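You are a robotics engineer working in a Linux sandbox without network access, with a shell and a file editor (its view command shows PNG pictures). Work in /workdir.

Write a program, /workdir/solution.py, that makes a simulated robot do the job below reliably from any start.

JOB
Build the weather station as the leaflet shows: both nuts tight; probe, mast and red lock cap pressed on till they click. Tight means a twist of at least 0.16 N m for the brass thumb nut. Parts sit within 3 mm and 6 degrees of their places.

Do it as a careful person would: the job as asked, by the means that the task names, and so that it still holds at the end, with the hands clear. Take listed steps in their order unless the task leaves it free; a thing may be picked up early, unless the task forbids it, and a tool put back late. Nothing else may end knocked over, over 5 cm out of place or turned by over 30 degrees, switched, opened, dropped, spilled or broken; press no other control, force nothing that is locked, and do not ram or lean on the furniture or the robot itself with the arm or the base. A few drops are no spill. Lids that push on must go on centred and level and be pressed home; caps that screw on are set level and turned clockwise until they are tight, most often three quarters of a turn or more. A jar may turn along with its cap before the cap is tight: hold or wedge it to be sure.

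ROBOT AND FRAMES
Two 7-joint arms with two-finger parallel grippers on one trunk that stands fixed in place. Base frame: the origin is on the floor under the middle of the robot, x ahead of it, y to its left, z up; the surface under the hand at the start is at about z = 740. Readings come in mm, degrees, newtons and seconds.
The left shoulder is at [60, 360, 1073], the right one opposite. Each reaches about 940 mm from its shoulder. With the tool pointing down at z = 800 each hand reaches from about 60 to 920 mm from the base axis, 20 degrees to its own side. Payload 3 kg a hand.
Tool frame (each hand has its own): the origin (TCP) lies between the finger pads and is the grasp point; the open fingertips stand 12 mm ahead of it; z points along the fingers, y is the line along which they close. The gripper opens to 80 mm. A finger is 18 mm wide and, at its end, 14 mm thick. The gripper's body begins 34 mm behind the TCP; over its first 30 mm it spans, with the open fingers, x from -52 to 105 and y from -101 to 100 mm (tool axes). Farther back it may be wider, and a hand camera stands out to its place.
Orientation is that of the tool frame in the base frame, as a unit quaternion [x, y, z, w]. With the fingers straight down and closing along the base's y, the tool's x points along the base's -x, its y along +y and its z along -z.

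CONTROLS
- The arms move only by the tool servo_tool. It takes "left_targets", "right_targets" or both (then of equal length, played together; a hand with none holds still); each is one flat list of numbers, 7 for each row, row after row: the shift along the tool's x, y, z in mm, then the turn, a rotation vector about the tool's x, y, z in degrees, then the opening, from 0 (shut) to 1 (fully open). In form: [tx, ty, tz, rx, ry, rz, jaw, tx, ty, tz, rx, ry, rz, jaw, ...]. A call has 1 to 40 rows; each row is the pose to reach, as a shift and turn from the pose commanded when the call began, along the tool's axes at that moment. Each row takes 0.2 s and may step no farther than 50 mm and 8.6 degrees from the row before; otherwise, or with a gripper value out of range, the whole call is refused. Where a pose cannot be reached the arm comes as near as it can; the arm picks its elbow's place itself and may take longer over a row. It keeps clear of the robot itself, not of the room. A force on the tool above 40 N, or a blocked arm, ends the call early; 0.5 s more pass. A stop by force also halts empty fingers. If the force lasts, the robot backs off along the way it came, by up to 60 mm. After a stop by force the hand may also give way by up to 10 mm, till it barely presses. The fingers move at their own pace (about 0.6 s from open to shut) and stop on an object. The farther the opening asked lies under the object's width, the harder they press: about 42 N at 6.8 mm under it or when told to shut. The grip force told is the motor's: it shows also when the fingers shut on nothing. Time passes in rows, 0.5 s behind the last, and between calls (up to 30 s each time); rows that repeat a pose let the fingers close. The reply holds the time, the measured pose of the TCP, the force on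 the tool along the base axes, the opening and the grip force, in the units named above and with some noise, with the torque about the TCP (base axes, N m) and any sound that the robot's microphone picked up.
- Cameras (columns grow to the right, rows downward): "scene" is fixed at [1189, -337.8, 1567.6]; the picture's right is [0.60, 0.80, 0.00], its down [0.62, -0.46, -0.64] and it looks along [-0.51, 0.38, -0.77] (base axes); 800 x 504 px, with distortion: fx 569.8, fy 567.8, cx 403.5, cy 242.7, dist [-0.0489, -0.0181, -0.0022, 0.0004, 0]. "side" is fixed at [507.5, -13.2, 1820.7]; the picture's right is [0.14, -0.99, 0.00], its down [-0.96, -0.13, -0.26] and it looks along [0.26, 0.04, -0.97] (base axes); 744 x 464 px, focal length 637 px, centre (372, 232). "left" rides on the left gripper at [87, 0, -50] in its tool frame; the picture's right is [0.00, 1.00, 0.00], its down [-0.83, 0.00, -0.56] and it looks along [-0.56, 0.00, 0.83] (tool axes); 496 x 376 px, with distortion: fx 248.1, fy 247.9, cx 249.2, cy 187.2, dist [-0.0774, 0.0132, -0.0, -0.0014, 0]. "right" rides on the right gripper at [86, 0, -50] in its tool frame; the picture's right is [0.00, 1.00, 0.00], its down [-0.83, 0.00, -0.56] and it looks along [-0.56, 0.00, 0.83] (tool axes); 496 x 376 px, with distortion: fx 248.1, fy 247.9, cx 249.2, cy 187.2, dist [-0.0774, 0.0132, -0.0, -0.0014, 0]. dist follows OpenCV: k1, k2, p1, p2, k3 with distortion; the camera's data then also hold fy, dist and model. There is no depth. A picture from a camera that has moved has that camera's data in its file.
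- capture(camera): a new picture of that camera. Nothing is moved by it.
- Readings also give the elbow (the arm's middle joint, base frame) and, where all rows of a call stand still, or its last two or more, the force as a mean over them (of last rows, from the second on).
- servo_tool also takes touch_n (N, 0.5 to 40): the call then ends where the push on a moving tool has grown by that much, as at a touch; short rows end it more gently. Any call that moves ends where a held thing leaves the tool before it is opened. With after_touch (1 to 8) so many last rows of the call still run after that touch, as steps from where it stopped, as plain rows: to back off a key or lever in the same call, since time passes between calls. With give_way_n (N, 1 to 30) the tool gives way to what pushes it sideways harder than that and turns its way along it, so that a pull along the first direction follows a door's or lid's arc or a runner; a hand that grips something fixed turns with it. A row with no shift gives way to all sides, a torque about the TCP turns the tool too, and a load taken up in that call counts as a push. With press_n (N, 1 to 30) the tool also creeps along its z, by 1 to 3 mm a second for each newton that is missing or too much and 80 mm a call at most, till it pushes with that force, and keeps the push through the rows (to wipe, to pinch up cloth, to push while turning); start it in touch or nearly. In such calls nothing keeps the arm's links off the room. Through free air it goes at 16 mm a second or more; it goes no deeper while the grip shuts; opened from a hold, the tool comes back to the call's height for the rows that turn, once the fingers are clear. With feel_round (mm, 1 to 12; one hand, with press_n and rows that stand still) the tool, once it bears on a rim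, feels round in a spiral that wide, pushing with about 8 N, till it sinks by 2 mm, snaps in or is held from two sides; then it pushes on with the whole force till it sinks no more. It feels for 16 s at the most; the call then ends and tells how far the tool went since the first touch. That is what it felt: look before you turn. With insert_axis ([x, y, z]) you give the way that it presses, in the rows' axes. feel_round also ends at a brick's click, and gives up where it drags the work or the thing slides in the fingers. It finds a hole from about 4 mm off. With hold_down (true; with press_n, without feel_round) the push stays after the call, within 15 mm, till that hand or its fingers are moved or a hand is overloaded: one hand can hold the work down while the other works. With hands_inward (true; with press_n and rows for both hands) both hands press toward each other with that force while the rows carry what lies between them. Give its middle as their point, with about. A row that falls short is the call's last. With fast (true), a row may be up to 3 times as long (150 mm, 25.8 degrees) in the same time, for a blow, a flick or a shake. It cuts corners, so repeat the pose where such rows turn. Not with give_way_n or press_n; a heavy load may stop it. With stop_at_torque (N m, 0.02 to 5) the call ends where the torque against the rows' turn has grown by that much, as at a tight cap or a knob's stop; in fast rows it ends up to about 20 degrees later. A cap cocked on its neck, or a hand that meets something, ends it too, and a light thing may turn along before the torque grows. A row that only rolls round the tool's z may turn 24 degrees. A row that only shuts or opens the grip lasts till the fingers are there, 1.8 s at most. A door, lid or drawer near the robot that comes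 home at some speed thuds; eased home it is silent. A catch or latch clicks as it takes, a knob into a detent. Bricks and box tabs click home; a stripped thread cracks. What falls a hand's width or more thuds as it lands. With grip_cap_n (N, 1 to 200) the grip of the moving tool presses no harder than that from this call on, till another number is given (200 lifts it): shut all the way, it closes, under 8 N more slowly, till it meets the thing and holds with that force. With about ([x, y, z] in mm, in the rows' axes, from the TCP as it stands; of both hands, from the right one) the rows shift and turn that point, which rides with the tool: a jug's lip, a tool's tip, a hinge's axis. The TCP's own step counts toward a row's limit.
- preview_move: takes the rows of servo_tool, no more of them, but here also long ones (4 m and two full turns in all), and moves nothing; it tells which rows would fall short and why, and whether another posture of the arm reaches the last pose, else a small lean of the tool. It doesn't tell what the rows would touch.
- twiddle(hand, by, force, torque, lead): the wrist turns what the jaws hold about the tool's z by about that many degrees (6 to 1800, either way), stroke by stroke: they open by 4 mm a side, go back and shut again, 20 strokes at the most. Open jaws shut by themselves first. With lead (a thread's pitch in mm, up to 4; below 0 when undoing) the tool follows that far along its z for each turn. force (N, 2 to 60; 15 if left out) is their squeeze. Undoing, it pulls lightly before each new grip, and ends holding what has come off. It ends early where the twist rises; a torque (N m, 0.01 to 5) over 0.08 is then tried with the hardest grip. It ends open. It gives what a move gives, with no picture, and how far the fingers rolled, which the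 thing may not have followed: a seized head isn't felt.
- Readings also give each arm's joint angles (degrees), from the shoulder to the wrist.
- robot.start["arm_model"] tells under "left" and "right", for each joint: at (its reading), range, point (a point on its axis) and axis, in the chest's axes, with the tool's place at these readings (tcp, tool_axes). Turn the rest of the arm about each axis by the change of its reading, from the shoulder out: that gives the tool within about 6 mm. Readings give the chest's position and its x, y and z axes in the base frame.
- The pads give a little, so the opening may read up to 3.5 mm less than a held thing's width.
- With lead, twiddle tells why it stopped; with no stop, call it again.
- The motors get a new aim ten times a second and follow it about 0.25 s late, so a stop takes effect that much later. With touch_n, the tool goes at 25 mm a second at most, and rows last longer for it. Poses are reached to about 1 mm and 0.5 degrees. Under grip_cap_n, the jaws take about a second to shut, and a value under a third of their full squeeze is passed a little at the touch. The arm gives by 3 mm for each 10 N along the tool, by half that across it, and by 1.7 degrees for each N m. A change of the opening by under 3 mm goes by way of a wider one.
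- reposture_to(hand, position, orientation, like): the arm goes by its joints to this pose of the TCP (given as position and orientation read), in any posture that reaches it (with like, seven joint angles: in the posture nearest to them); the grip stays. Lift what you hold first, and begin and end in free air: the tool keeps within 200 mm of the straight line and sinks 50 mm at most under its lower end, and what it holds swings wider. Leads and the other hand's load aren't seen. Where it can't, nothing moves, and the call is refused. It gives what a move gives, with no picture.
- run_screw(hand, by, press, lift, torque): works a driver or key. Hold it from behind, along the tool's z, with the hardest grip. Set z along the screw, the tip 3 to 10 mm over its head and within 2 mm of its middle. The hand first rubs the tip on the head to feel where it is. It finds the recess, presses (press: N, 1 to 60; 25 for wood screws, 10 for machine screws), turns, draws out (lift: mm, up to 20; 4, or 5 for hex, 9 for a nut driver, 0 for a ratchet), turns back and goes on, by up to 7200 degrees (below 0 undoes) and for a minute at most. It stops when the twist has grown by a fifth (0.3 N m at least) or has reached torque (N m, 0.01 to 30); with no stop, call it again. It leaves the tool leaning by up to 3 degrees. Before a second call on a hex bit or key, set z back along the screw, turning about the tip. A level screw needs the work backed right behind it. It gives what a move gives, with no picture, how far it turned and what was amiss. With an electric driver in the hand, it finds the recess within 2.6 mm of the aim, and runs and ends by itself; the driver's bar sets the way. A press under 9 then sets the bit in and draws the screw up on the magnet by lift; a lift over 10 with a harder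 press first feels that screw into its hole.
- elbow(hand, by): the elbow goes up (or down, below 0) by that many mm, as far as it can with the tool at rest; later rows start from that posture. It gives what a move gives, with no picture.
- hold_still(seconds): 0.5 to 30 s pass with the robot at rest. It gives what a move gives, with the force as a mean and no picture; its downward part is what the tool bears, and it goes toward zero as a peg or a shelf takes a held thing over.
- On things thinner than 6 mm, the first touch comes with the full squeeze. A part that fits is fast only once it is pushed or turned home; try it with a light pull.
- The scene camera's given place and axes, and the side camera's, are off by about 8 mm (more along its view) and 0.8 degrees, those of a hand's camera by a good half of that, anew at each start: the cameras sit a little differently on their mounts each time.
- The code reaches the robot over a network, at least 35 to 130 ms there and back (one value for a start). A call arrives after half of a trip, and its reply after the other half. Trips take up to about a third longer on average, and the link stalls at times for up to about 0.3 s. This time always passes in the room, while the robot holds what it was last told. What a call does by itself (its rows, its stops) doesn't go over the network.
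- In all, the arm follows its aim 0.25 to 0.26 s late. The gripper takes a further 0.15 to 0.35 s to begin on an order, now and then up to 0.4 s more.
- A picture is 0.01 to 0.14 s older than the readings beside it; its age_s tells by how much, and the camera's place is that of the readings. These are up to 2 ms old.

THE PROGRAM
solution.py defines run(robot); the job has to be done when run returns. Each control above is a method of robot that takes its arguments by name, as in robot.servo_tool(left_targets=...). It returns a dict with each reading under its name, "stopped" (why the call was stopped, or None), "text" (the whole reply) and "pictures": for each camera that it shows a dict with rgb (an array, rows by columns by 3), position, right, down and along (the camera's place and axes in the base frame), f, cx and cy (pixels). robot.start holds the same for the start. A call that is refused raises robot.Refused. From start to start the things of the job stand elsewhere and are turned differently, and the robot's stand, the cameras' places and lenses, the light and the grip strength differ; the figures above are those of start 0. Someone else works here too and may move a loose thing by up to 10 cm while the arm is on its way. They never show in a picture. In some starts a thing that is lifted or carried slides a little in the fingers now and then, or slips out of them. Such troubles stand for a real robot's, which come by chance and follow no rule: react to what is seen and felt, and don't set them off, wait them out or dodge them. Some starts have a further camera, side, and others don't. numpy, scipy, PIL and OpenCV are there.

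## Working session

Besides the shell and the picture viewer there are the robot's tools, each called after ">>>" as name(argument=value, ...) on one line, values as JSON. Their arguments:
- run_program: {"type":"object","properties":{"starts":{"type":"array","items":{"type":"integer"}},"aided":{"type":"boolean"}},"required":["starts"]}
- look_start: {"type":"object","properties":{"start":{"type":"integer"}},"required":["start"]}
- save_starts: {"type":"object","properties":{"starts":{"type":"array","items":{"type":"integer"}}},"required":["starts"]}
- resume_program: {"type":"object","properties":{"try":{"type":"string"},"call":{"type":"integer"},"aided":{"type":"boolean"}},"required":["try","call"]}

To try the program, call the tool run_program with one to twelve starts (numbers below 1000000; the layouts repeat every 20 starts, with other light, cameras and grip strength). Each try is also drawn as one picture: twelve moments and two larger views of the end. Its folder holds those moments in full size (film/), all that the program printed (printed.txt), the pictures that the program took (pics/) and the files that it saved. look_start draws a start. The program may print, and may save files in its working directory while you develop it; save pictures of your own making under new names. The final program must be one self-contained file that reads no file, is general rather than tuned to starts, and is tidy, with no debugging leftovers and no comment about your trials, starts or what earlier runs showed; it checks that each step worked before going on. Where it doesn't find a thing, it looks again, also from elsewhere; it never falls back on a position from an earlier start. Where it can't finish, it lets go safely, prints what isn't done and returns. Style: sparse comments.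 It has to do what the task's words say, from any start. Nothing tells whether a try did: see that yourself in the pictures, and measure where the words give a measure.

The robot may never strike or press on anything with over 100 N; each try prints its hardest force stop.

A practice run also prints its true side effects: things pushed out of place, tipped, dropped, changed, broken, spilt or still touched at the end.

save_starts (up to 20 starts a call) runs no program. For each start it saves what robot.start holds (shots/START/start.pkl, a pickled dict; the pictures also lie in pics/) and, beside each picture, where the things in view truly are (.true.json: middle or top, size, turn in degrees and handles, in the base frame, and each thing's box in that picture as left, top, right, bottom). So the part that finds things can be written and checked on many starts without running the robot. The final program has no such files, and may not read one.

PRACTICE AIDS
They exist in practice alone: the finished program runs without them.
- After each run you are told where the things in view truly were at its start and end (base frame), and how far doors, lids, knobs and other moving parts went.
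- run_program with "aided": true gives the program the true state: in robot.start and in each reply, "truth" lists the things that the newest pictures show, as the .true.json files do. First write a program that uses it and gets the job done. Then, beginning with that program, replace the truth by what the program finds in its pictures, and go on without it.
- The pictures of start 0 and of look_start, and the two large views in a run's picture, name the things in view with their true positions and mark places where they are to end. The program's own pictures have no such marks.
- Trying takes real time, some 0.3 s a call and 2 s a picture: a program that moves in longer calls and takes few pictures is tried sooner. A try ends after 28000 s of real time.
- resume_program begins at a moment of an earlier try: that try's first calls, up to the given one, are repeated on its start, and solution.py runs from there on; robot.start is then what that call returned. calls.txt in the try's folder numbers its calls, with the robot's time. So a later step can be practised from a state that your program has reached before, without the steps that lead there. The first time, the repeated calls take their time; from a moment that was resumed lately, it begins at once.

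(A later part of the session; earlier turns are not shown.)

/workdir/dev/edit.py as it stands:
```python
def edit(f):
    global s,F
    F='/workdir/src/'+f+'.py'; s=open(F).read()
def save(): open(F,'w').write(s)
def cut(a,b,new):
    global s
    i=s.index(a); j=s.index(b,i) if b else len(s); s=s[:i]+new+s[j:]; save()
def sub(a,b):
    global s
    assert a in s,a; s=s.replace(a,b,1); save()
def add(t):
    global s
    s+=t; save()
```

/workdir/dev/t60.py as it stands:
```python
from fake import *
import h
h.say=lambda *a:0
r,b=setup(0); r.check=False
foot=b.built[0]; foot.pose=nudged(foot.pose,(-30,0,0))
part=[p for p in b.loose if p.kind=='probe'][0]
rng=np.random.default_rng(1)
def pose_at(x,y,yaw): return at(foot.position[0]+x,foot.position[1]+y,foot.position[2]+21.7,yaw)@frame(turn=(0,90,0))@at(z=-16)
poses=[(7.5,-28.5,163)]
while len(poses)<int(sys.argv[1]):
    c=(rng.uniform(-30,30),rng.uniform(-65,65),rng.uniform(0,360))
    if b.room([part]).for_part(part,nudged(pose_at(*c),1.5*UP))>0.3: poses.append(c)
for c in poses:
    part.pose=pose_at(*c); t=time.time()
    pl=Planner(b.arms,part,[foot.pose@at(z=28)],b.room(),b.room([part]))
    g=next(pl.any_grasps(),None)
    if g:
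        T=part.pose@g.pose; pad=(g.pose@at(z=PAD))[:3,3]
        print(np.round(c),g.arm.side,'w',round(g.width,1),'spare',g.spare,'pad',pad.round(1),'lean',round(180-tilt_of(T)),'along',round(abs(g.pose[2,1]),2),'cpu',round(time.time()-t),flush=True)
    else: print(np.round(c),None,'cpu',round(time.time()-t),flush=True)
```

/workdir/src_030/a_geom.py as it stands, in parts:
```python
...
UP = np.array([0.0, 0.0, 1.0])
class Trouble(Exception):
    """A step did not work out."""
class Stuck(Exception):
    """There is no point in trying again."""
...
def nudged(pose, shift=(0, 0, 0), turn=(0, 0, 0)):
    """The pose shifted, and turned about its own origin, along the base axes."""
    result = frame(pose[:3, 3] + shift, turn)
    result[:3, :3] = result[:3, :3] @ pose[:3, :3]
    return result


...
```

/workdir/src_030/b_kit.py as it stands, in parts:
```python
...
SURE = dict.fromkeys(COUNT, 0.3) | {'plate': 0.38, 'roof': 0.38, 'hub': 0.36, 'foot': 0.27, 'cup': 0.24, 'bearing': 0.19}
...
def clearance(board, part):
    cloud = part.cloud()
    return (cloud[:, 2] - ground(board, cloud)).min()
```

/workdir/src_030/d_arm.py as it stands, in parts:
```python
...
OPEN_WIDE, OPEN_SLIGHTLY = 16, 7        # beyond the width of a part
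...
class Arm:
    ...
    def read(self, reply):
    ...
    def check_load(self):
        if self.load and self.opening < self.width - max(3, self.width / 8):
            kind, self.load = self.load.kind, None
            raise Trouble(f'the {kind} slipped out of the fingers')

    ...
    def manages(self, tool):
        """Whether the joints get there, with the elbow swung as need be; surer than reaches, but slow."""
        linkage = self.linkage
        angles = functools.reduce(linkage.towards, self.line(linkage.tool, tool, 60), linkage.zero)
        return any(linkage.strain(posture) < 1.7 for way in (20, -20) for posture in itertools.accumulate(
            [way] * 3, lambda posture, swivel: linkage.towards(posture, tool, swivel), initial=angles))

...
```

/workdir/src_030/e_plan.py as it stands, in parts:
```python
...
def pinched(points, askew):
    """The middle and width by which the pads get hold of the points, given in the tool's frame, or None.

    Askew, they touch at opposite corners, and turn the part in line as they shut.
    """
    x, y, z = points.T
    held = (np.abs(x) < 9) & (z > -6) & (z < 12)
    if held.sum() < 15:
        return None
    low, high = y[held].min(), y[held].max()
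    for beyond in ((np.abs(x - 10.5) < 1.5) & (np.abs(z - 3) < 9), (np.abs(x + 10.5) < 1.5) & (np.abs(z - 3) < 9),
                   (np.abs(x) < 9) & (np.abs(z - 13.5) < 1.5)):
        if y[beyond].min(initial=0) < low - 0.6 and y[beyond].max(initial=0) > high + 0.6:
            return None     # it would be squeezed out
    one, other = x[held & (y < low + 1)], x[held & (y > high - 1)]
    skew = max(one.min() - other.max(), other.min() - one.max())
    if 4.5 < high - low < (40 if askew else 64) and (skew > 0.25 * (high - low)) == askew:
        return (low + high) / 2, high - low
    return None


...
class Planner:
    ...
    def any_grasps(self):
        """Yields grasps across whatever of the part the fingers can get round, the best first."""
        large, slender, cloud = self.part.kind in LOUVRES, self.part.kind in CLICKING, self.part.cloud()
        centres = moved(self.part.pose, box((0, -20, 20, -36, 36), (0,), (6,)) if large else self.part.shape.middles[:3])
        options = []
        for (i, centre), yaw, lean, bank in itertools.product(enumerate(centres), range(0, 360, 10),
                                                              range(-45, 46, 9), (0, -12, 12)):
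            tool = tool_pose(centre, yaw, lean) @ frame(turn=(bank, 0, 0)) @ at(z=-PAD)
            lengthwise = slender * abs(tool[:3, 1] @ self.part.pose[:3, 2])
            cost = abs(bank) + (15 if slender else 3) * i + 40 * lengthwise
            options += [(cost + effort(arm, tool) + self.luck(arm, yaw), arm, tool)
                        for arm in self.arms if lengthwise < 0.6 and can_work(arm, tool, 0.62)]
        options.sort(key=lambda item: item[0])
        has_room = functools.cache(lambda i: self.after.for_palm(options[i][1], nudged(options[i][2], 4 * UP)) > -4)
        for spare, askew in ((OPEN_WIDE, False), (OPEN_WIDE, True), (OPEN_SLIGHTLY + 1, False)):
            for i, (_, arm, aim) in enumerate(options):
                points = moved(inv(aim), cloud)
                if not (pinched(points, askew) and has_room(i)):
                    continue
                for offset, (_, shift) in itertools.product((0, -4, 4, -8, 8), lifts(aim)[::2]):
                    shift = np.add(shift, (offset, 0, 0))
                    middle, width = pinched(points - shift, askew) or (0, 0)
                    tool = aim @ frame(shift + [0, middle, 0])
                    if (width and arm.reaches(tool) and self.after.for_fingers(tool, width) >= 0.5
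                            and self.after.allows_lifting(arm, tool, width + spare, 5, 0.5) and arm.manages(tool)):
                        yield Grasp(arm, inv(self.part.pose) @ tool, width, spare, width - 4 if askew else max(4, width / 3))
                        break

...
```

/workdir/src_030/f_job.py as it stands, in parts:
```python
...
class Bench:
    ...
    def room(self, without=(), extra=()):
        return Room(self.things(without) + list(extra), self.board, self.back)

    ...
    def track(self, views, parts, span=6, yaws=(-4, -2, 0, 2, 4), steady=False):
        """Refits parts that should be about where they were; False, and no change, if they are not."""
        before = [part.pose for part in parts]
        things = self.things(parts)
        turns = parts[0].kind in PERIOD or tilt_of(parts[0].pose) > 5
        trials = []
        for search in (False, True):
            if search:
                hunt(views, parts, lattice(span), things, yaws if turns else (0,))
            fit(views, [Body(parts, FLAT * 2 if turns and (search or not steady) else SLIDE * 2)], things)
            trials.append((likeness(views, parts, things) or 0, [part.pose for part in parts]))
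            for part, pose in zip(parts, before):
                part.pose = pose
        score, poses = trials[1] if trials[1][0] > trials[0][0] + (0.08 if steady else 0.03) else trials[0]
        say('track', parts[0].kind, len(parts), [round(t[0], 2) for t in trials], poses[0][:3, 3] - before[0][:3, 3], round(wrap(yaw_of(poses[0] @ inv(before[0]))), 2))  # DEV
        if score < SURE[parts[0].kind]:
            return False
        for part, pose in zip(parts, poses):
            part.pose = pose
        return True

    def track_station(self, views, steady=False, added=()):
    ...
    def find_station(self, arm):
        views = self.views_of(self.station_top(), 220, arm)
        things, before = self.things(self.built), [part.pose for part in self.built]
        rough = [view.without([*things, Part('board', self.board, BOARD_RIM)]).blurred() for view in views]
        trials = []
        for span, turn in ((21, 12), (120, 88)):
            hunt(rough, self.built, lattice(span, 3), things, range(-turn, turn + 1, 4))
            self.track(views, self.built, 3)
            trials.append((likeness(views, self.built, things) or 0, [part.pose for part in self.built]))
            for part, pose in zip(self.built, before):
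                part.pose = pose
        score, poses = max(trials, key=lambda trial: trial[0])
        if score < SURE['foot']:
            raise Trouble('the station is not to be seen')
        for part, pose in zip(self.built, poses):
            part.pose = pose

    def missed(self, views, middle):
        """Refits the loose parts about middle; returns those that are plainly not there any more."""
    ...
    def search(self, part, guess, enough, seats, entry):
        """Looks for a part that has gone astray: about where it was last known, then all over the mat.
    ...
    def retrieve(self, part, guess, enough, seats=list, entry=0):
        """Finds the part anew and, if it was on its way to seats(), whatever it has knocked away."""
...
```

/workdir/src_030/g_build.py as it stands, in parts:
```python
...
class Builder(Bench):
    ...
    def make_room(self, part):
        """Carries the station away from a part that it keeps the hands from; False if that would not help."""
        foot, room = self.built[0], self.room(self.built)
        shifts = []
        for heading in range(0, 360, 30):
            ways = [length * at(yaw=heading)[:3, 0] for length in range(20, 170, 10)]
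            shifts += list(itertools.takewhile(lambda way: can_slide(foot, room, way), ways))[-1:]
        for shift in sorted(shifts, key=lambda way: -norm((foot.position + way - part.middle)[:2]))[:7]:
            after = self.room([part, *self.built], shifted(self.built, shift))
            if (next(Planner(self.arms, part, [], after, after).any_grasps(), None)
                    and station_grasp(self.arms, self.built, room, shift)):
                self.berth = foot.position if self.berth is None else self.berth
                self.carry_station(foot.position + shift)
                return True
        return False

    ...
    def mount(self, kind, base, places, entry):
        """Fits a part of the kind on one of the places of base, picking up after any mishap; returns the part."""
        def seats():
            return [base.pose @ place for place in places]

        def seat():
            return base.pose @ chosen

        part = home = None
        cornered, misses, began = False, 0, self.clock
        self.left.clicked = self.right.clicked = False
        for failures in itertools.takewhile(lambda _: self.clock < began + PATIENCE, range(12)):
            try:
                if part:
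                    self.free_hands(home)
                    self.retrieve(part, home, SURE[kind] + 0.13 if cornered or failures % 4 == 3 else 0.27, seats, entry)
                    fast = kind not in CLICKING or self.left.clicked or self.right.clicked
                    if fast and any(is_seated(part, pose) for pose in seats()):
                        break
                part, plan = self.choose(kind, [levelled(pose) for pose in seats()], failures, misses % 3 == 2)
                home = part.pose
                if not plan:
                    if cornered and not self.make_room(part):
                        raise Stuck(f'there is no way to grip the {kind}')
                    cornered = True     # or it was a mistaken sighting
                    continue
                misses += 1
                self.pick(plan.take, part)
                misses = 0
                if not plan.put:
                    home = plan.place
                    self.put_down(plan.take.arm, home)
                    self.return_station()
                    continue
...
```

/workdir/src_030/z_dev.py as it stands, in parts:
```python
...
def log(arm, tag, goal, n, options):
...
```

```bash
cd /workdir && cat > /tmp/e2.py <<'EOF'
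exec(open('/workdir/dev/edit.py').read())
edit('f_job')
sub("        if score < SURE[parts[0].kind]:\n", "        if score < min(SURE[parts[0].kind], np.mean([SURE[part.kind] for part in parts])):\n")
sub('''            raise Trouble('the station is not to be seen')
        for part, pose in zip(self.built, poses):
            part.pose = pose
''', '''            raise Trouble('the station is not to be seen')
        for part, pose in zip(self.built, poses):
            part.pose = pose
        self.track_station(views)
''')
edit('g_build')
sub('''                    if cornered and not self.make_room(part):
                        raise Stuck(f'there is no way to grip the {kind}')
                    cornered = True     # or it was a mistaken sighting
''', '''                    cornered += 1       # the first time, it may be a mistaken sighting
                    if cornered > 1 and not self.make_room(part):
                        raise Stuck(f'there is no way to grip the {kind}')
''')
sub("cornered, misses, began = False, 0, self.clock", "cornered, misses, began = 0, 0, self.clock")
sub('''                    self.retrieve(part, home, SURE[kind] + 0.13 if cornered or failures % 4 == 3 else 0.27, seats, entry)
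''', '''                    doubtful = cornered == 1 or failures % 4 == 3 and not cornered
                    self.retrieve(part, home, SURE[kind] + 0.13 if doubtful else 0.27, seats, entry)
''')
sub('''        foot, room = self.built[0], self.room(self.built)
        shifts = []
''', '''        foot, room = self.built[0], self.room(self.built)
        if clearance(self.board, part) > 8:     # it lies on the station, and would ride along
            return False
        shifts = []
''')
edit('d_arm')
sub("self.opening < self.width - max(3, self.width / 8):", "self.opening < max(self.width - max(3, self.width / 8), 0.8):")
edit('e_plan')
sub("if 4.5 < high - low <", "if 3 < high - low <")
sub("width - 4 if askew else max(4, width / 3))", "width - 1 if askew or slender else max(4, width / 3))")
sub("range(-45, 46, 9), (0, -12, 12)):", "range(-50, 51, 10), (0, -12, 12)):")
sub("for spare, askew in ((OPEN_WIDE, False), (OPEN_WIDE, True), (OPEN_SLIGHTLY + 1, False)):", "for spare, askew, margin in ((OPEN_WIDE, False, 5), (OPEN_WIDE, True, 5), (OPEN_SLIGHTLY, False, 2)):")
sub("width + spare, 5, 0.5) and arm.manages(tool)", "width + spare, margin, 0.5) and arm.manages(tool)")
sub("nudged(options[i][2], 4 * UP)) > -4)", "nudged(options[i][2], 4 * UP)) > -7)")
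EOF
python3 /tmp/e2.py; grep -n -A4 "^def clearance" src/*.py; cd dev; timeout 300 python3 t60.py 16
```

```text
src/b_kit.py:147:def clearance(board, part):
src/b_kit.py-148-    cloud = part.cloud()
src/b_kit.py-149-    return (cloud[:, 2] - ground(board, cloud)).min()
[  8. -28. 163.] None cpu 5
[ 27. -24. 152.] None cpu 3
[ 20. -12. 198.] None cpu 5
[-18. -31. 270.] None cpu 6
[ 28.  29. 195.] left w 5.6 spare 7 pad [ -1.9  -2.6 -13.5] lean 16 along 0.45 cpu 5
[ 17.  15. 330.] None cpu 5
[-21.  42. 246.] left w 10.3 spare 16 pad [-1.6 -3.2 -9.6] lean 20 along 0.07 cpu 2
[ 17. -40. 289.] right w 15.3 spare 16 pad [-3.  -0.1 31.8] lean 20 along 0.02 cpu 1
[-19. -54. 308.] right w 15.0 spare 16 pad [-1.6 -0.3 39.7] lean 16 along 0.0 cpu 1
[ 24. -10. 212.] None cpu 4
[ 20. -57. 297.] right w 20.1 spare 16 pad [ 2.2 -2.5 37.4] lean 40 along 0.46 cpu 1
[-20. -16. 114.] right w 18.5 spare 16 pad [-6.  -0.9 32.3] lean 50 along 0.44 cpu 1
[ 14.  20. 155.] None cpu 5
[ 22.  17. 292.] None cpu 3
[ 30. -33.  92.] right w 15.3 spare 16 pad [-1.6  0.4 -9.8] lean 20 along 0.04 cpu 1
[-26. -31. 275.] left w 15.8 spare 16 pad [-2.3 -0.4  5.8] lean 16 along 0.04 cpu 1
```

```bash
cd /workdir && python3 dev/feel2.py probe,mast,cap,nut,bearing,hub 030 | cut -c1-250 | grep -v "nut h[0-9.]* t4!* h-*[01].[0-9] $\|bearing h[0-9.]* t4!* h-*[01].[0-9] $\|hub h[0-9.]* t4!* h-*[01].[0-9] $"; python3 dev/feel2.py plate,roof 030 | awk 'length>110' | cut -c1-300
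```

```text
61 probe h15.9 t4!F1,1,-4 h5.3 t7! h5.2 FEEL(3s F1,-0,-1 SANKsnap [0.2, 0.5, -4.1]) h0.8 
61 nut h9.9 t4! h4.1 t7F4,0,-1 h0.8 
61 mast h13.3 t4! h10.7 t7! h10.9 FEEL(5s F0,-0,1 SANKsnap [0.6, 1.5, -10.5]) h0.4 
61 cap h12.1 t4!snap h2.6 
63 probe h14.8 t4! h11.5 t7! h4.0 t7F-2,-0,4 h4.0 FEEL(4s F0,-1,0 SANKsnap [-0.5, 0.3, -3.8]) h0.6 
63 nut h8.1 t4F4,-2,-0 h0.5 
63 mast h12.5 t4F0,2,3 h1.6 t20snapF2,3,16 h0.8 
63 bearing h31.8 t4! h19.5 t7F1,0,3 h0.7 
63 cap h12.1 t4! h1.9 t20snapF-5,1,15 h0.7 
64 probe h14.1 t4! h9.9 t7! h6.1 t7! h4.9 t7! h4.9 FEEL(4s F-0,-0,2 SANKsnap [-0.6, -0.3, -4.4]) h0.3 
64 nut h10.0 t4! h3.4 t7F-2,4,1 h-0.0 
64 mast h13.3 t4snap h0.4 
64 hub h25.1 t4! h13.7 t7F1,-2,3 h1.5 
64 cap h12.5 t4! h3.1 t20snapF-6,1,16 h2.0 
65 probe h15.5 t4!F1,0,-3 h6.3 t7F-1,-3,5 h5.5 FEEL(3s F1,1,-1 SANKsnap [0.2, 0.1, -5.4]) h0.2 
65 mast h13.0 t4 h0.8 t20snapF-2,-1,15 h-0.1 
65 bearing h31.6 t4F-0,-0,3 h0.5 
65 cap h11.9 t4! h2.7 t20snapF-3,2,14 h0.9 
66 probe h15.0 t4!F1,1,-4 h5.4 t7! h5.4 FEEL(6s F-1,-0,1 SANKsnap [0.8, 0.7, -4.9]) h0.4 
66 mast h11.9 t4! h10.5 t7! h10.4 FEEL(5s F1,-1,2 SANKsnap [0.3, 2.2, -10.5]) h-0.1 
66 bearing h31.9 t4! h20.6 t7F3,2,3 h0.6 
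66 cap h11.8 t4!snap h0.6 
67 probe h15.6 t4! h10.0 t7! h4.9 t7! h4.8 FEEL(6s F3,-0,-0 SANKsnap [-0.1, 0.0, -4.4]) h0.2 
67 mast h14.1 t4!snap h0.3 
67 cap h11.7 t4! h2.0 t20snapF-4,3,14 h0.5 
68 probe h14.9 t4! h11.0 t7!F3,1,-2 h4.7 t7! h4.7 FEEL(6s F1,-1,0 SANKsnap [0.4, 0.0, -4.1]) h0.5 
68 mast h12.5 t4snapF2,3,-1 h-0.2 
68 bearing h32.2 t4! h3.3 t7 h0.4 
68 hub h24.8 t4! h8.1 t7 h0.3 
68 cap h11.2 t4! h2.8 t20snapF-1,0,16 h1.8 
69 probe h17.0 t4! h6.3 t7F-1,-1,5 h5.7 FEEL(3s F-0,0,1 SANKsnap [-0.5, -0.3, -5.2]) h0.5 
69 nut h8.6 t4! h5.3 t7! h-0.4 
69 mast h12.0 t4!snap h0.2 
69 hub h25.2 t4F2,-1,3 h0.6 
69 cap h11.8 t4! h1.4 t20snapF-5,0,14 h-0.2 
70 probe h15.7 t4!F-0,0,-3 h6.7 t7! h5.4 t7! h4.3 FEEL(5s F-0,1,1 SANKsnap [-0.2, 0.6, -3.9]) h0.5 
70 nut h8.6 t4! h3.8 t7F-3,1,2 h-0.6 
70 mast h13.6 t4 h1.3 t20snapF2,0,15 h0.2 
70 bearing h33.0 t4! h21.3 t7! h21.1 FEEL(3s F0,0,0 SANK [0.5, -1.0, -19.8]) h0.8 
70 hub h25.2 t4! h13.9 t7! h1.2 
70 cap h13.2 t4!snap h1.4 
71 probe h15.3 t4!F1,1,-3 h4.7 t7F-0,-0,6 h5.2 FEEL(5s F1,0,-0 SANKsnap [0.5, 0.6, -4.8]) h0.7 
71 mast h13.2 t4!snapF1,4,-3 h0.5 
71 bearing h31.4 t4!F3,3,-1 h8.5 t7F2,3,1 h0.6 
71 cap h11.8 t4! h1.7 t20snapF-5,2,15 h0.7 
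72 probe h14.4 t4!F-0,1,-3 h6.8 t7! h5.4 t7! h4.5 FEEL(5s F-1,-1,0 SANKsnap [-0.1, 0.6, -4.0]) h0.3 
72 mast h13.8 t4!snap h1.2 
72 bearing h31.7 t4! h21.2 t7! h21.2 FEEL(5s F-1,0,0 SANK [-0.4, -1.9, -20.2]) h1.0 
72 cap h12.1 t4!snap h0.1 
61 plate h44.5 t4! h29.2 t7! h29.2 FEEL(5s F0,-1,0 SANK [0.2, 1.8, -12.0]) h17.3 t4! h17.3 FEEL(4s F1,1,-0 SANK [-0.1, -0.8, -17.7]) h-0.5 
63 plate h45.4 t4! h29.5 t7! h29.5 FEEL(6s F-1,-1,1 SANK [0.2, 1.8, -12.0]) h17.5 t4! h17.6 FEEL(5s F-0,-0,1 SANK [-0.5, -1.5, -17.6]) h-0.1 
```

```bash
cd /workdir && for f in runs/030_*/log.txt; do echo -n "${f:14:2} "; grep -B1 "^stroke" $f | grep "stop_=0.[12][0-9]" | sed 's/.*stop_=\([0-9.]*\) .* Mz\([-0-9.]*\) .* q[-0-9,]*\(.*\)/\1:\2\3/; s/ head pan.*//; s/ #[0-9]*: the torque.*/T/' | cut -c1-30| tr '\n' ' '; echo; done; sed -n 1,29p runs/030_start66/log.txt | sed 's/ head pan.*//' | cut -c1-200
```

```text
61 0.25:-0.04T 0.25:-0.06T 0.25:-0.13T 0.25:-0.11T 
62 
63 0.25:0.01 0.22:-0.01T 0.22:-0.07T 0.25:0.07 0.22:0.00T 0.22:0.10 0.19:-0.10T 
64 0.25:-0.04T 0.25:-0.15T 0.25:-0.02T 0.25:-0.11T 
65 0.25:0.11 0.22:0.15 0.19:-0.03T 0.19:-0.04T 0.25:0.03 0.22:-0.03T 0.22:0.00T 
66 0.25:-0.06T 0.25:-0.07T 0.25:-0.03T 0.25:-0.08T 
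67 0.25:-0.12T 0.25:-0.10T 0.25:-0.04T 0.25:-0.18T 
68 0.25:-0.09T 0.25:-0.07T 0.25:0.00T 0.25:-0.12T 
69 0.25:-0.05T 0.25:-0.06T 0.25:-0.12T 0.25:-0.04T 
70 0.25:-0.01T 0.25:-0.07T 0.25:-0.17T 0.25:-0.10T 
71 0.25:-0.07T 0.25:-0.07T 0.25:-0.14T 0.25:-0.14T 
72 0.25:-0.06T 0.25:-0.10T 0.25:-0.07T 0.25:-0.01T 
  2.6 r 10  [588.9 -339.8 1019.7] e[-1.1 0.2 -0.3] r0.0 F[0.3 -0.9 -0.1] Mz0.00 op80.0 el-358 q4,0,-2,126,0,54,2
  5.4 l 11  [688.5 110.6 948.3] e[-1.5 0.6 -1.7] r0.0 F[0.4 -0.4 0.5] Mz-0.02 op80.0 el289 q16,29,7,96,-4,55,24
  pic 1 left drift 0.41
gather roof []
gather plate [((0.6), ([770. , 232.9, 745. ])), ((0.55), ([864.1, 233.3, 745. ])), ((0.4), ([674.3, 234.3, 745. ]))]
gather foot [((0.37), ([796.3,  51.3, 745. ]))]
gather hub []
gather cup [((0.21), ([850.4, -79.3, 763. ]))]
gather cap []
gather bearing [((0.31), ([767.9, -78.8, 751. ]))]
gather probe [((0.55), ([851.8, -80.5, 759. ]))]
gather mast []
gather nut [((0.64), ([672.2,  88. , 745. ])), ((0.51), ([670.8,  15.5, 745. ]))]
  9.2 l 8  [693.1 299.9 950.1] e[3.1 -0.1 0.1] r0.0 F[-1.1 0.1 -0.2] Mz-0.02 op80.0 el345 q3,22,3,106,-1,51,6
  pic 2 left drift 0.34
gather roof [((0.49), ([865.9, 397.2, 745. ]))]
gather plate [((0.58), ([771.2, 396.5, 745. ])), ((0.43), ([672.7, 226.9, 745. ])), ((0.38), ([674.7, 397. , 745. ]))]
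gather hub []
gather cup []
gather cap []
gather mast []
  13.8 l 14  [803.8 260.4 849.5] e[0.9 -0.0 2.1] r0.1 F[-0.3 0.4 -0.7] Mz0.00 op80.0 el311 q10,52,-4,73,4,56,51
  pic 3 left drift 0.52
  17.2 l 13  [767.1 282.4 837.6] e[-2.0 0.4 0.5] r0.3 F[0.4 -0.7 -0.1] Mz0.00 op80.0 el374 q-7,40,13,105,-6,14,-13
  pic 4 left drift 0.56
  20.6 l 13  [807.9 276.9 847.6] e[-0.4 -0.6 0.2] r0.2 F[-0.2 0.4 0.1] Mz-0.02 op80.0 el372 q-8,55,21,71,-21,58,-69
  pic 5 left drift 0.97
TROUBLE the camera could not be calibrated
  25.9 l 19  [688.7 108.4 949.5] e[-1.3 -1.6 -0.5] r0.3 F[-0.1 -0.3 -1.0] Mz0.02 op80.0 el298 q11,30,13,96,-8,55,26
```

```bash
cd /workdir && for s in 65 63 64; do grep -B3 "^stroke" runs/030_start$s/log.txt | grep "stop_=\|^stroke" | sed 's/ head pan.*//; s/ el[-0-9]* q[-0-9,]*//; s/\[[0-9. ]*\] e/e/; s/the torque against.*/TORQUE/' | paste - - | cut -c1-190 | grep -v "give_.*True"; echo; done; ls dev | tr '\n' ' '; grep -il "torque" dev/*.py
```

```text
  320.8 l 5 stop_=0.1 give_=1.5 e[0.0 -0.4 0.2] r0.5 F[0.8 0.1 -0.3] Mz0.00 op22.3	  322.9 l 5 stop_=0.1 give_=1.5 e[-0.7 -0.2 -0.1] r0.1 F[0.1 -0.1 0.7] Mz0.01 op22.2
stroke 0 238.11 True 0.25 0	  332.7 l 5 stop_=0.1 give_=1.5 e[-0.2 1.0 0.4] r0.3 F[3.5 1.6 -0.2] Mz-0.03 op22.5
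  344.4 l 5 stop_=0.1 give_=1.5 e[-0.1 0.4 0.2] r0.3 F[0.3 -0.3 0.8] Mz0.01 op22.4	  346.5 l 5 stop_=0.1 give_=1.5 e[-0.4 0.6 -0.1] r0.6 F[0.3 0.5 -0.4] Mz-0.05 op22.4
stroke 2 238.44 True 0.25 0	  356.1 l 5 stop_=0.1 give_=1.5 e[0.6 0.4 0.2] r0.4 F[0.5 0.0 0.2] Mz-0.03 op22.4
  367.7 l 5 stop_=0.1 give_=1.5 e[0.4 0.6 0.2] r0.4 F[-0.7 0.1 2.1] Mz0.01 op22.5	  369.8 l 5 stop_=0.1 give_=1.5 e[0.2 0.7 -0.0] r0.4 F[-0.9 0.4 0.6] Mz-0.01 op22.5
stroke 4 238.04 True 0.25 0	  379.2 l 5 stop_=0.1 give_=1.5 e[0.0 0.6 0.5] r0.4 F[-0.8 0.5 0.3] Mz-0.05 op22.2
  390.7 l 5 stop_=0.1 give_=1.5 e[0.2 0.9 0.2] r0.5 F[3.1 1.9 0.8] Mz-0.04 op22.5	  392.8 l 5 stop_=0.1 give_=1.5 e[0.7 0.7 -0.2] r0.3 F[-0.3 -0.6 -0.3] Mz-0.01 op22.5
stroke 6 238.29 True 0.25 0	  402.7 l 5 stop_=0.1 give_=1.5 e[-0.1 -0.1 0.3] r0.6 F[-2.1 -1.7 0.0] Mz0.01 op22.1
  414.6 l 5 stop_=0.1 give_=1.5 e[-0.3 0.9 0.2] r0.4 F[-0.7 -0.4 0.8] Mz-0.01 op22.2	  416.7 l 5 stop_=0.1 give_=1.5 e[-0.3 0.6 -0.0] r0.6 F[3.6 -1.5 0.6] Mz0.00 op22.2
stroke 8 238.34 True 0.25 0	  425.9 l 5 stop_=0.1 give_=1.5 e[-0.2 0.6 0.6] r65.7 F[1.5 -0.6 -0.7] Mz0.03 op22.1 #3: the torque grew by the amount asked
stroke 9 53.22 False 0.25 0	  441.2 l 27 stop_=0.25 e[-0.1 0.1 -0.5] r0.1 F[-1.1 0.0 -0.3] Mz0.11 op22.2
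stroke 10 50.04 False 0.22 0	  456.3 l 27 stop_=0.22 e[-0.1 0.3 0.0] r0.0 F[0.0 -0.3 0.0] Mz0.15 op22.1
stroke 11 49.95 False 0.19 0	  463.3 l 27 stop_=0.19 e[-0.2 -0.6 -0.7] r45.2 F[1.4 0.1 -0.2] Mz-0.03 op21.9 #3: the torque grew by the amount asked
stroke 12 4.74 False 0.19 1	  470.4 l 27 stop_=0.19 e[-0.0 -0.2 -0.2] r44.5 F[-0.4 0.7 0.1] Mz-0.04 op22.2 #4: the torque grew by the amount asked
stroke 13 5.34 False 0.19 2	  514.8 l 5 stop_=0.1 give_=1.5 [754.6 -4.0 897.1] e[-0.4 1.0 -0.0] r0.5 F[1.7 1.0 0.4] Mz-0.03 op22.5
  526.3 l 5 stop_=0.1 give_=1.5 [754.7 -4.5 896.8] e[-0.5 0.8 -0.2] r0.2 F[1.3 -0.8 0.3] Mz-0.03 op22.5	  528.3 l 5 stop_=0.1 give_=1.5 [754.5 -4.2 896.6] e[-0.7 1.1 -0.4] r0.3 F[-0.6 -1.6 -
stroke 1 238.06 True 0.25 0	  538.0 l 5 stop_=0.1 give_=1.5 [754.7 -4.2 896.1] e[-0.4 0.8 0.3] r0.1 F[1.9 -0.8 0.4] Mz-0.01 op22.1
  549.6 l 5 stop_=0.1 give_=1.5 [754.0 -4.9 895.3] e[-0.9 0.0 -0.3] r0.4 F[-1.7 -1.9 0.8] Mz-0.05 op22.4	  551.6 l 5 stop_=0.1 give_=1.5 [753.8 -4.5 895.2] e[-1.1 0.4 -0.4] r0.4 F[-3.8 2.7 0
stroke 3 238.08 True 0.25 0	  561.4 l 5 stop_=0.1 give_=1.5 [754.2 -4.8 894.4] e[-0.8 -0.4 -0.1] r0.4 F[-3.2 -2.1 0.2] Mz-0.04 op22.2
  573.3 l 5 stop_=0.1 give_=1.5 [754.0 -4.6 893.9] e[-0.7 -0.4 -0.3] r0.4 F[-1.2 -2.3 -1.0] Mz0.04 op21.9	  575.3 l 5 stop_=0.1 give_=1.5 [753.9 -4.5 893.8] e[-0.8 -0.3 -0.4] r0.5 F[0.8 -1.0
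stroke 5 238.14 True 0.25 0	  585.9 l 5 stop_=0.1 give_=1.5 [753.5 -4.1 892.4] e[-0.9 0.5 -0.6] r0.2 F[2.4 1.8 -0.7] Mz-0.01 op22.3
  598.3 l 5 stop_=0.1 give_=1.5 [753.9 -5.8 892.5] e[-0.5 -0.9 -0.5] r0.3 F[-2.0 -1.1 -0.4] Mz0.01 op22.7	  600.4 l 5 stop_=0.1 give_=1.5 [752.4 -4.3 892.2] e[-2.0 0.6 -0.8] r0.4 F[-3.8 1.9 
stroke 7 238.26 True 0.25 0	  610.6 l 5 stop_=0.1 give_=1.5 [753.5 -4.9 891.6] e[-0.6 -0.6 -0.3] r0.3 F[-0.3 0.5 0.6] Mz-0.05 op22.2
  622.4 l 5 stop_=0.1 give_=1.5 [752.8 -4.4 891.7] e[-1.0 0.4 -0.2] r58.8 F[-0.2 0.4 0.4] Mz-0.04 op22.3 #3: the torque grew by the amount asked	stroke 9 60.17 False 0.25 0
  636.5 l 27 stop_=0.25 [753.3 -4.7 890.7] e[0.1 -0.3 -0.6] r0.2 F[0.3 0.0 0.4] Mz0.03 op21.9	stroke 10 49.75 True 0.22 0
  643.0 l 5 stop_=0.1 give_=1.5 [753.0 -4.8 891.3] e[-0.1 -0.4 -0.1] r108.1 F[1.0 0.8 0.0] Mz0.11 op22.1 #2: the torque grew by the amount asked	stroke 11 10.84 False 0.22 0
  655.4 l 27 stop_=0.22 [752.9 -4.7 891.4] e[-0.1 0.0 -0.4] r15.2 F[-1.4 0.1 0.4] Mz-0.03 op21.9 #20: the torque grew by the amount asked	stroke 12 34.81 False 0.22 1
  668.4 l 27 stop_=0.22 [753.2 -4.7 891.5] e[0.1 -0.1 0.3] r14.7 F[-0.3 1.6 0.0] Mz0.00 op22.0 #20: the torque grew by the amount asked	stroke 13 35.29 False 0.22 2

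  420.0 l 5 stop_=0.1 give_=1.5 e[-2.0 3.3 -0.9] r0.3 F[2.0 3.4 0.7] Mz0.00 op22.2	  422.1 l 5 stop_=0.1 give_=1.5 e[-0.8 1.5 -1.1] r0.4 F[4.1 -3.6 0.0] Mz0.00 op22.2
stroke 0 238.24 True 0.25 0	  432.5 l 5 stop_=0.1 give_=1.5 e[-1.8 1.7 -0.3] r0.3 F[-0.2 -0.1 0.5] Mz-0.03 op22.1
  444.1 l 5 stop_=0.1 give_=1.5 e[-1.1 0.4 -0.2] r0.6 F[-2.5 -1.3 0.3] Mz-0.02 op22.5	  446.1 l 5 stop_=0.1 give_=1.5 e[-2.0 0.8 -0.4] r0.4 F[-0.4 -0.1 0.8] Mz-0.03 op22.5
stroke 2 237.87 True 0.25 0	  456.0 l 5 stop_=0.1 give_=1.5 e[-1.4 1.1 -0.1] r0.4 F[-0.9 2.4 0.4] Mz-0.02 op22.3
  467.4 l 5 stop_=0.1 give_=1.5 e[-1.1 0.9 0.3] r0.1 F[0.3 0.0 -0.3] Mz-0.02 op22.1	  469.4 l 5 stop_=0.1 give_=1.5 e[-0.7 0.9 -0.1] r0.3 F[1.2 -0.4 0.1] Mz-0.05 op22.1
stroke 4 238.05 True 0.25 0	  478.9 l 5 stop_=0.1 give_=1.5 e[-0.6 0.5 -0.5] r0.3 F[0.9 1.2 -0.4] Mz-0.03 op22.3
  490.9 l 5 stop_=0.1 give_=1.5 e[0.1 0.1 0.0] r0.3 F[-0.1 -1.1 0.1] Mz0.00 op22.1	  493.0 l 5 stop_=0.1 give_=1.5 e[-0.5 0.8 -0.1] r0.4 F[-1.4 0.4 0.1] Mz-0.04 op22.1
stroke 6 238.32 True 0.25 0	  503.2 l 5 stop_=0.1 give_=1.5 e[-0.2 0.4 -0.5] r0.5 F[2.1 -3.2 0.4] Mz-0.02 op22.3
  514.6 l 5 stop_=0.1 give_=1.5 e[0.4 -0.4 -0.4] r0.5 F[0.6 -3.3 -0.8] Mz-0.01 op22.2	  516.7 l 5 stop_=0.1 give_=1.5 e[-0.8 0.4 -0.4] r0.3 F[-3.9 0.0 -0.2] Mz0.01 op22.2
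stroke 8 238.05 True 0.25 0	  526.5 l 5 stop_=0.1 give_=1.5 e[0.2 -0.0 1.0] r64.9 F[0.0 0.2 0.3] Mz-0.03 op22.1 #3: the torque grew by the amount asked
stroke 9 54.00 False 0.25 0	  540.7 l 27 stop_=0.25 e[-0.1 -0.0 -0.0] r0.3 F[-0.5 0.1 0.1] Mz0.01 op22.0
stroke 10 49.76 True 0.22 0	  546.8 l 5 stop_=0.1 give_=1.5 e[-0.5 0.1 -0.5] r109.7 F[-0.4 -0.1 -0.1] Mz0.08 op22.3 #2: the torque grew by the amount asked
stroke 11 9.27 False 0.22 0	  560.0 l 27 stop_=0.22 e[-0.4 0.5 0.1] r12.5 F[-0.6 2.1 0.9] Mz-0.01 op22.2 #21: the torque grew by the amount asked
stroke 12 37.41 False 0.22 1	  573.0 l 27 stop_=0.22 e[0.3 0.2 0.3] r10.8 F[0.8 -0.3 -0.2] Mz-0.07 op22.5 #22: the torque grew by the amount asked
stroke 13 39.24 False 0.22 2	  611.4 l 5 stop_=0.1 give_=1.5 e[-0.6 0.6 -1.4] r0.3 F[1.2 1.6 -0.3] Mz0.02 op22.6
  622.8 l 5 stop_=0.1 give_=1.5 e[-0.6 -0.9 -2.2] r0.5 F[-2.2 -2.6 -0.4] Mz0.00 op22.4	  625.0 l 5 stop_=0.1 give_=1.5 e[-1.8 0.1 -2.2] r0.4 F[-2.0 0.7 0.1] Mz0.00 op22.4
stroke 1 238.07 True 0.25 0	  634.1 l 5 stop_=0.1 give_=1.5 e[-0.7 -0.2 -0.6] r0.1 F[-0.3 -0.4 -0.3] Mz0.03 op22.2
  645.6 l 5 stop_=0.1 give_=1.5 e[-0.4 0.5 0.3] r0.3 F[-0.2 0.4 0.0] Mz-0.02 op22.3	  647.8 l 5 stop_=0.1 give_=1.5 e[-0.2 0.3 0.0] r0.3 F[1.7 -0.5 -0.4] Mz0.01 op22.3
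stroke 3 238.07 True 0.25 0	  657.2 l 5 stop_=0.1 give_=1.5 e[-0.3 0.0 0.5] r0.3 F[1.2 -1.3 0.3] Mz0.01 op22.3
  668.7 l 5 stop_=0.1 give_=1.5 e[0.3 -1.0 -0.4] r0.6 F[-2.3 -2.5 0.1] Mz0.00 op22.1	  670.7 l 5 stop_=0.1 give_=1.5 e[-1.2 -0.0 -0.3] r0.6 F[-2.2 2.1 -0.3] Mz0.00 op22.1
stroke 5 238.12 True 0.25 0	  680.5 l 5 stop_=0.1 give_=1.5 e[-1.5 -0.3 0.3] r0.6 F[-0.7 2.6 -0.5] Mz-0.02 op22.3
  692.2 l 5 stop_=0.1 give_=1.5 e[-1.0 -1.4 0.9] r0.6 F[-2.3 -1.4 -0.4] Mz-0.05 op22.5	  694.3 l 5 stop_=0.1 give_=1.5 e[-2.3 -0.7 0.5] r0.4 F[-1.3 2.1 1.1] Mz-0.06 op22.5
stroke 7 237.96 True 0.25 0	  703.7 l 5 stop_=0.1 give_=1.5 e[-1.1 -1.3 0.1] r0.3 F[-1.0 0.7 0.3] Mz-0.01 op22.2
  714.4 l 5 stop_=0.1 give_=1.5 e[-0.3 -1.1 -0.2] r67.1 F[-0.5 0.3 0.4] Mz0.03 op22.2 #3: the torque grew by the amount asked	stroke 9 51.89 False 0.25 0
  728.6 l 27 stop_=0.25 e[-0.2 -0.2 -0.2] r0.4 F[-1.0 -3.1 -0.2] Mz0.07 op21.7	stroke 10 49.78 False 0.22 0
  740.4 l 27 stop_=0.22 e[-0.2 -0.0 0.1] r20.1 F[0.2 0.3 0.5] Mz0.00 op22.2 #17: the torque grew by the amount asked	stroke 11 29.87 False 0.22 1
  753.9 l 27 stop_=0.22 e[0.7 -0.4 0.3] r0.3 F[-0.9 3.1 2.7] Mz0.10 op22.0	stroke 12 49.66 False 0.19 1
  762.3 l 27 stop_=0.19 e[-0.1 -0.1 0.2] r40.5 F[1.1 -1.1 0.5] Mz-0.10 op22.0 #6: the torque grew by the amount asked	stroke 13 9.53 False 0.19 2

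  366.7 l 5 stop_=0.1 give_=1.5 e[0.4 0.3 0.3] r0.5 F[2.5 2.1 -1.1] Mz0.03 op22.2	  368.7 l 5 stop_=0.1 give_=1.5 e[1.5 -0.2 -0.1] r0.4 F[2.0 -1.5 0.1] Mz-0.02 op22.2
stroke 0 238.30 True 0.25 0	  378.9 l 5 stop_=0.1 give_=1.5 e[0.9 -0.4 -0.8] r0.4 F[1.9 -3.8 -0.4] Mz-0.03 op22.3
  391.4 l 5 stop_=0.1 give_=1.5 e[0.9 0.9 0.1] r0.3 F[0.9 0.5 -0.5] Mz0.04 op22.0	  393.4 l 5 stop_=0.1 give_=1.5 e[1.5 -0.0 -0.1] r0.3 F[-0.5 -1.0 0.3] Mz-0.03 op22.0
stroke 2 238.16 True 0.25 0	  403.5 l 5 stop_=0.1 give_=1.5 e[0.3 0.2 0.3] r0.2 F[0.7 -1.0 0.1] Mz0.06 op22.1
  415.7 l 5 stop_=0.1 give_=1.5 e[0.2 0.9 0.3] r0.1 F[0.2 0.8 -0.4] Mz-0.02 op22.1	  417.8 l 5 stop_=0.1 give_=1.5 e[0.4 0.9 0.0] r0.2 F[-0.8 -0.1 -0.7] Mz-0.02 op22.1
stroke 4 238.08 True 0.25 0	  427.8 l 5 stop_=0.1 give_=1.5 e[-0.3 0.1 -0.3] r0.2 F[0.8 -1.6 0.4] Mz0.00 op22.2
  439.9 l 5 stop_=0.1 give_=1.5 e[-0.3 1.2 -0.6] r0.2 F[-0.2 0.8 0.0] Mz-0.02 op22.2	  442.0 l 5 stop_=0.1 give_=1.5 e[0.4 1.2 -1.0] r0.3 F[1.0 -1.4 0.0] Mz0.01 op22.2
stroke 6 238.35 True 0.25 0	  451.4 l 5 stop_=0.1 give_=1.5 e[-0.1 0.3 -0.4] r0.2 F[-0.4 -0.4 -0.8] Mz0.00 op22.2
  463.1 l 5 stop_=0.1 give_=1.5 e[-0.2 0.5 -0.4] r0.2 F[-0.5 0.7 0.1] Mz0.01 op22.1	  465.2 l 5 stop_=0.1 give_=1.5 e[-0.3 0.5 -0.3] r0.0 F[0.7 -1.1 -0.2] Mz-0.05 op22.1
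stroke 8 238.02 True 0.25 0	  473.9 l 5 stop_=0.1 give_=1.5 e[-0.6 0.8 1.0] r86.1 F[0.2 1.6 0.5] Mz0.04 op21.8 #3: the torque grew by the amount asked
stroke 9 32.87 False 0.25 0	  485.9 l 27 stop_=0.25 e[-0.2 0.1 -0.1] r22.8 F[2.5 0.8 -0.1] Mz-0.04 op21.8 #16: the torque grew by the amount asked
stroke 10 27.20 False 0.25 1	  492.2 l 27 stop_=0.25 e[-0.1 -0.2 -1.0] r48.9 F[-0.5 -0.3 0.2] Mz-0.15 op21.8 #2: the torque grew by the amount asked
stroke 11 1.13 False 0.25 2	  536.9 l 5 stop_=0.1 give_=1.5 e[0.7 0.0 -1.3] r0.0 F[-1.7 -2.6 0.2] Mz0.05 op22.2
  548.4 l 5 stop_=0.1 give_=1.5 e[-0.1 0.7 -0.6] r0.2 F[0.0 0.5 -0.4] Mz-0.04 op22.1	  550.5 l 5 stop_=0.1 give_=1.5 e[0.3 0.3 -0.9] r0.3 F[-0.7 0.5 -0.6] Mz-0.01 op22.1
stroke 1 238.12 True 0.25 0	  560.4 l 5 stop_=0.1 give_=1.5 e[0.2 0.7 -0.6] r0.3 F[0.0 0.5 0.7] Mz0.03 op21.8
  572.0 l 5 stop_=0.1 give_=1.5 e[-0.2 -0.3 -0.8] r0.4 F[-2.6 -1.3 -0.1] Mz0.02 op22.3	  574.0 l 5 stop_=0.1 give_=1.5 e[-0.6 0.1 -1.1] r0.3 F[-0.8 -0.2 -0.9] Mz0.00 op22.2
stroke 3 237.94 True 0.25 0	  583.6 l 5 stop_=0.1 give_=1.5 e[-0.1 -0.9 -0.9] r0.3 F[0.4 -0.7 -0.3] Mz-0.01 op22.3
  595.1 l 5 stop_=0.1 give_=1.5 e[0.4 0.8 -0.2] r0.5 F[1.4 1.4 -0.4] Mz0.01 op22.1	  597.1 l 5 stop_=0.1 give_=1.5 e[1.0 0.1 -0.3] r0.4 F[2.8 -1.7 -0.5] Mz-0.01 op22.1
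stroke 5 238.38 True 0.25 0	  606.6 l 5 stop_=0.1 give_=1.5 e[0.5 -0.6 -0.3] r0.4 F[-3.1 -0.4 0.1] Mz0.01 op22.1
  618.2 l 5 stop_=0.1 give_=1.5 e[0.6 0.6 -0.4] r0.5 F[-0.5 -0.4 -0.7] Mz-0.03 op22.7	  620.2 l 5 stop_=0.1 give_=1.5 e[1.6 -0.3 -0.8] r0.3 F[0.3 -1.9 0.4] Mz0.02 op22.7
stroke 7 238.17 True 0.25 0	  629.8 l 5 stop_=0.1 give_=1.5 e[0.5 0.1 -1.2] r0.3 F[0.2 -1.6 0.6] Mz0.05 op22.0
  640.4 l 5 stop_=0.1 give_=1.5 e[0.5 -0.1 -1.1] r92.2 F[0.9 1.0 -0.6] Mz0.05 op22.2 #3: the torque grew by the amount asked	stroke 9 26.87 False 0.25 0
  653.6 l 27 stop_=0.25 e[0.1 -0.5 -0.1] r10.9 F[-0.8 -0.1 1.0] Mz-0.02 op21.9 #22: the torque grew by the amount asked	stroke 10 39.09 False 0.25 1
  662.1 l 27 stop_=0.25 e[0.4 0.8 -0.2] r36.4 F[0.1 -0.1 0.3] Mz-0.11 op21.8 #8: the torque grew by the amount asked	stroke 11 13.66 False 0.25 2

P0.pkl X.pkl base0.py cal.pkl cal1.pkl cal12.pkl cal13.pkl cal14.pkl cal16.pkl cal19.pkl cal5.pkl cal8.pkl ch.py crop.py dimfit.py drift.py drops.py edit.py el.py exp1.py exp2.py exp3.py exp4.py exp5.py exp6.py exp7.py exp8.py fake.py feel.py feel2.py h.py m1.py m2.py m3.py meas.py mounts.py ov.py scenes.pkl t1.py t10.py t11.py t12.py t13.py t14.py t15.py t16.py t17.py t2.py t20.py t21.py t22.py t23.py t3.py t30.py t31.py t4.py t40.py t41.py t42.py t43.py t44.py t5.py t50.py t51.py t6.py t60.py t7.py t8.py t9.py walls.py x_carry.py x_drops.py x_elbow.py x_nut.py x_slip.py x_under.py dev/exp7.py
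dev/fake.py
dev/x_nut.py
```

```bash
cd /workdir && cat dev/x_nut.py | head -60; for s in 61 63 64 65 66 67 68 69 70 71 72; do echo -n "$s "; grep -A1 "^=== plan nut" runs/030_start$s/log.txt | grep -v "^--" | sed 's/=== plan nut \[[0-9.]* *\([-0-9]*\).*/y\1/; s/direct \(.\).*lean \([-0-9]*\).*yaw \([-0-9]* [-0-9]*\).*/\1 L\2 \3;/' | tr '\n' ' '; grep "^stroke" runs/030_start$s/log.txt | awk '$2>=9{printf "%s%s ", ($2==9?"| ":""), int($3)}'; echo; done; grep -l "NUT\|hold_still\|mean" runs/*/printed.txt runs/*/log.txt 2>/dev/null | head
```

```text
def _arm(robot, side):
    arm = Arm.__new__(Arm); arm.robot = robot; arm.side = side; arm.sign = 1 if side == 'left' else -1
    arm.shoulder = np.array([60.0, 360.0 * arm.sign, 1073.0]); arm.clicked = False; arm.read(robot.start); arm.aim = arm.pose; arm.jaw = 30; arm.load = None
    return arm
def run(robot):
    import types
    arm = _arm(robot, 'left')
    BUILDER.append(types.SimpleNamespace(left=arm))
    first = tool_pose((758.0, 81.3, 896.4)); first = first @ at(yaw=-120 - arm.twist(first))
    def mz(n=4):
        v = []
        for _ in range(n):
            arm.read(robot.hold_still(seconds=0.5)); v.append(arm.moment[2])
        return np.round(v, 2)
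    say('free', mz(6))
    for stroke in range(14):
        arm.move(nudged(first, -min(stroke * 0.66, 6) * UP), 30, pause=1) if stroke == 0 else (arm.roll(-120 - arm.twist(arm.aim)), arm.approach(nudged(first, -min(stroke * 0.66, 6) * UP)))
        arm.grip(19)
        try:
            free = arm.roll(239, stop_at_torque=0.1, give_way_n=1 + stroke % 2)
        except robot.Refused as e:
            say('refused', e); free = arm.roll(239, 8.6, stop_at_torque=0.1, give_way_n=1 + stroke % 2)
        say('stroke', stroke, arm.twist(arm.pose) + 120, free)
        if not free and stroke > 6: break
        arm.grip(30)
    arm.grip(0)
    say('start', mz())
    for i in range(30):
        arm.roll(3, 1.6)
        m = mz(3)
        say('curve', round(arm.twist(arm.pose) + 120, 1), m)
        if abs(np.mean(m)) > 0.45: break
    say('later', mz(8))
    arm.grip(30)
61 y74 l L0 90 60; y5 r L6 135 135; | 43 17 3 | 53 24 7 
63 y85 l L0 60 45; y77 l L18 -45 45; y15 l L0 90 45; | 54 49 9 37 39 | 51 49 29 49 9 
64 y75 l L6 60 60; y5 r L6 135 135; | 32 27 1 | 26 39 13 
65 y64 l L6 90 60; y-5 r L6 105 135; | 53 50 49 4 5 | 60 49 10 34 35 
66 y87 l L6 60 60; y17 r L6 135 135; | 48 26 6 | 42 22 1 
67 y74 l L0 90 60; y5 r L6 135 135; | 40 22 1 | 38 29 9 
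68 y90 l L0 90 60; y20 l L0 90 45; | 39 10 8 | 27 38 2 
69 y74 l L0 90 60; y5 r L6 135 135; | 53 19 1 | 44 19 19 
70 y97 l L0 90 60; y27 l L0 90 45; | 41 19 2 | 37 28 11 
71 y66 l L0 90 60; y-2 r L0 90 135; | 38 21 1 | 42 32 15 
72 y89 l L0 90 60; y19 l L0 90 45; | 53 32 1 | 42 29 11 
runs/009_start0/printed.txt
```

```bash
cd /workdir && grep -l "^curve" runs/*/printed.txt runs/*/log.txt 2>/dev/null; for f in $(grep -l "^curve" runs/*/printed.txt runs/*/log.txt 2>/dev/null); do grep "^curve\|^free\|^start\|^later\|^stroke" $f | cut -c1-80 | tr '\n' ';'; echo; done; grep -n "NUT\|hold_still\|mean" runs/009_start0/printed.txt | head -5 | cut -c1-300; python3 - <<'EOF'
import re,glob,collections
for f in sorted(glob.glob('runs/030_*/log.txt')):
    L=open(f).read().splitlines(); o=[]
    for i,l in enumerate(L):
        if l.startswith('hold ['): o.append(re.search(r'op([\d.]+)',L[i-1]).group(1))
    print(f[14:16],o[:1],o[7:])
EOF
```

```text
runs/020_start0/log.txt
free [ 0.01  0.   -0.01  0.   -0.02  0.03];stroke 0 239.28 True;stroke 1 238.82 True;stroke 2 238.88 True;stroke 3 239.17 True;stroke 4 239.03 True;stroke 5 238.93 True;stroke 6 239.08 True;stroke 7 239.10 True;stroke 8 236.81 False;start [-0.01  0.01 -0.03  0.01];curve 239.70 [0.   0.03 0.05];curve 242.60 [0.1  0.05 0.  ];curve 245.60 [0.12 0.05 0.03];curve 248.80 [0.1  0.06 0.02];curve 251.50 [ 0.08  0.03 -0.04];curve 254.60 [0.18 0.15 0.06];curve 257.60 [0.2  0.18 0.07];curve 260.20 [0.18 0.12 0.18];curve 263.30 [0.24 0.27 0.22];curve 266.00 [0.38 0.23 0.3 ];curve 269.10 [0.32 0.32 0.22];curve 272.40 [0.27 0.3  0.28];curve 275.30 [0.1  0.07 0.1 ];curve 278.40 [0.21 0.18 0.19];curve 282.10 [ 0.08  0.02 -0.07];curve 284.80 [0.15 0.13 0.04];curve 287.60 [0.21 0.15 0.2 ];curve 290.50 [0.23 0.15 0.18];curve 293.60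 [0.22 0.14 0.11];curve 296.20 [0.27 0.3  0.26];curve 299.40 [0.16 0.2  0.15];curve -57.30 [0.18 0.08 0.06];curve -54.50 [0.15 0.08 0.05];curve -52.00 [0.24 0.23 0.21];curve -48.90 [0.22 0.21 0.24];curve -48.90 [0.21 0.16 0.14];curve -48.80 [0.19 0.16 0.17];curve -48.80 [0.16 0.2  0.2 ];curve -48.80 [0.23 0.2  0.22];curve -48.70 [0.24 0.17 0.18];later [0.19 0.18 0.2  0.2  0.17 0.21 0.19 0.14];
10:right_mean force: [-0.18, 0.03, 0.02]
61 ['13.7'] ['22.1', '22.1', '16.7', '20.7', '51.1', '11.3', '11.0', '11.1', '13.8']
62 ['13.7'] []
63 ['14.0'] ['21.8', '22.2', '22.2', '16.9', '21.0', '51.2', '11.5', '11.3', '11.2', '14.5']
64 ['13.9'] ['21.8', '22.1', '16.6', '20.7', '50.9', '11.2', '11.0', '11.0', '13.8']
65 ['14.1'] ['22.4', '21.9', '17.1', '20.8', '51.4', '11.4', '10.9', '11.3', '11.5', '14.1']
66 ['13.5'] ['21.8', '21.9', '17.1', '20.6', '50.9', '11.0', '11.3', '11.3', '13.9']
67 ['13.7'] ['21.9', '22.0', '16.6', '20.2', '50.9', '11.1', '11.2', '11.3', '13.4']
68 ['13.6'] ['21.9', '21.9', '16.6', '20.8', '51.0', '10.8', '11.0', '10.6', '11.2', '11.1', '13.8']
69 ['13.8'] ['22.0', '21.9', '16.6', '20.6', '51.0', '11.3', '11.3', '11.4', '13.8']
70 ['13.7'] ['22.0', '22.0', '16.5', '20.7', '50.8', '11.5', '11.0', '10.9', '14.0']
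71 ['13.7'] ['22.3', '22.0', '16.9', '20.6', '51.2', '11.1', '11.2', '11.4', '13.8']
72 ['13.8'] ['57.3', '22.2', '22.2', '16.5', '20.4', '51.2', '11.3', '11.0', '11.0', '32.1', '33.7', '11.8', '14.0']
```

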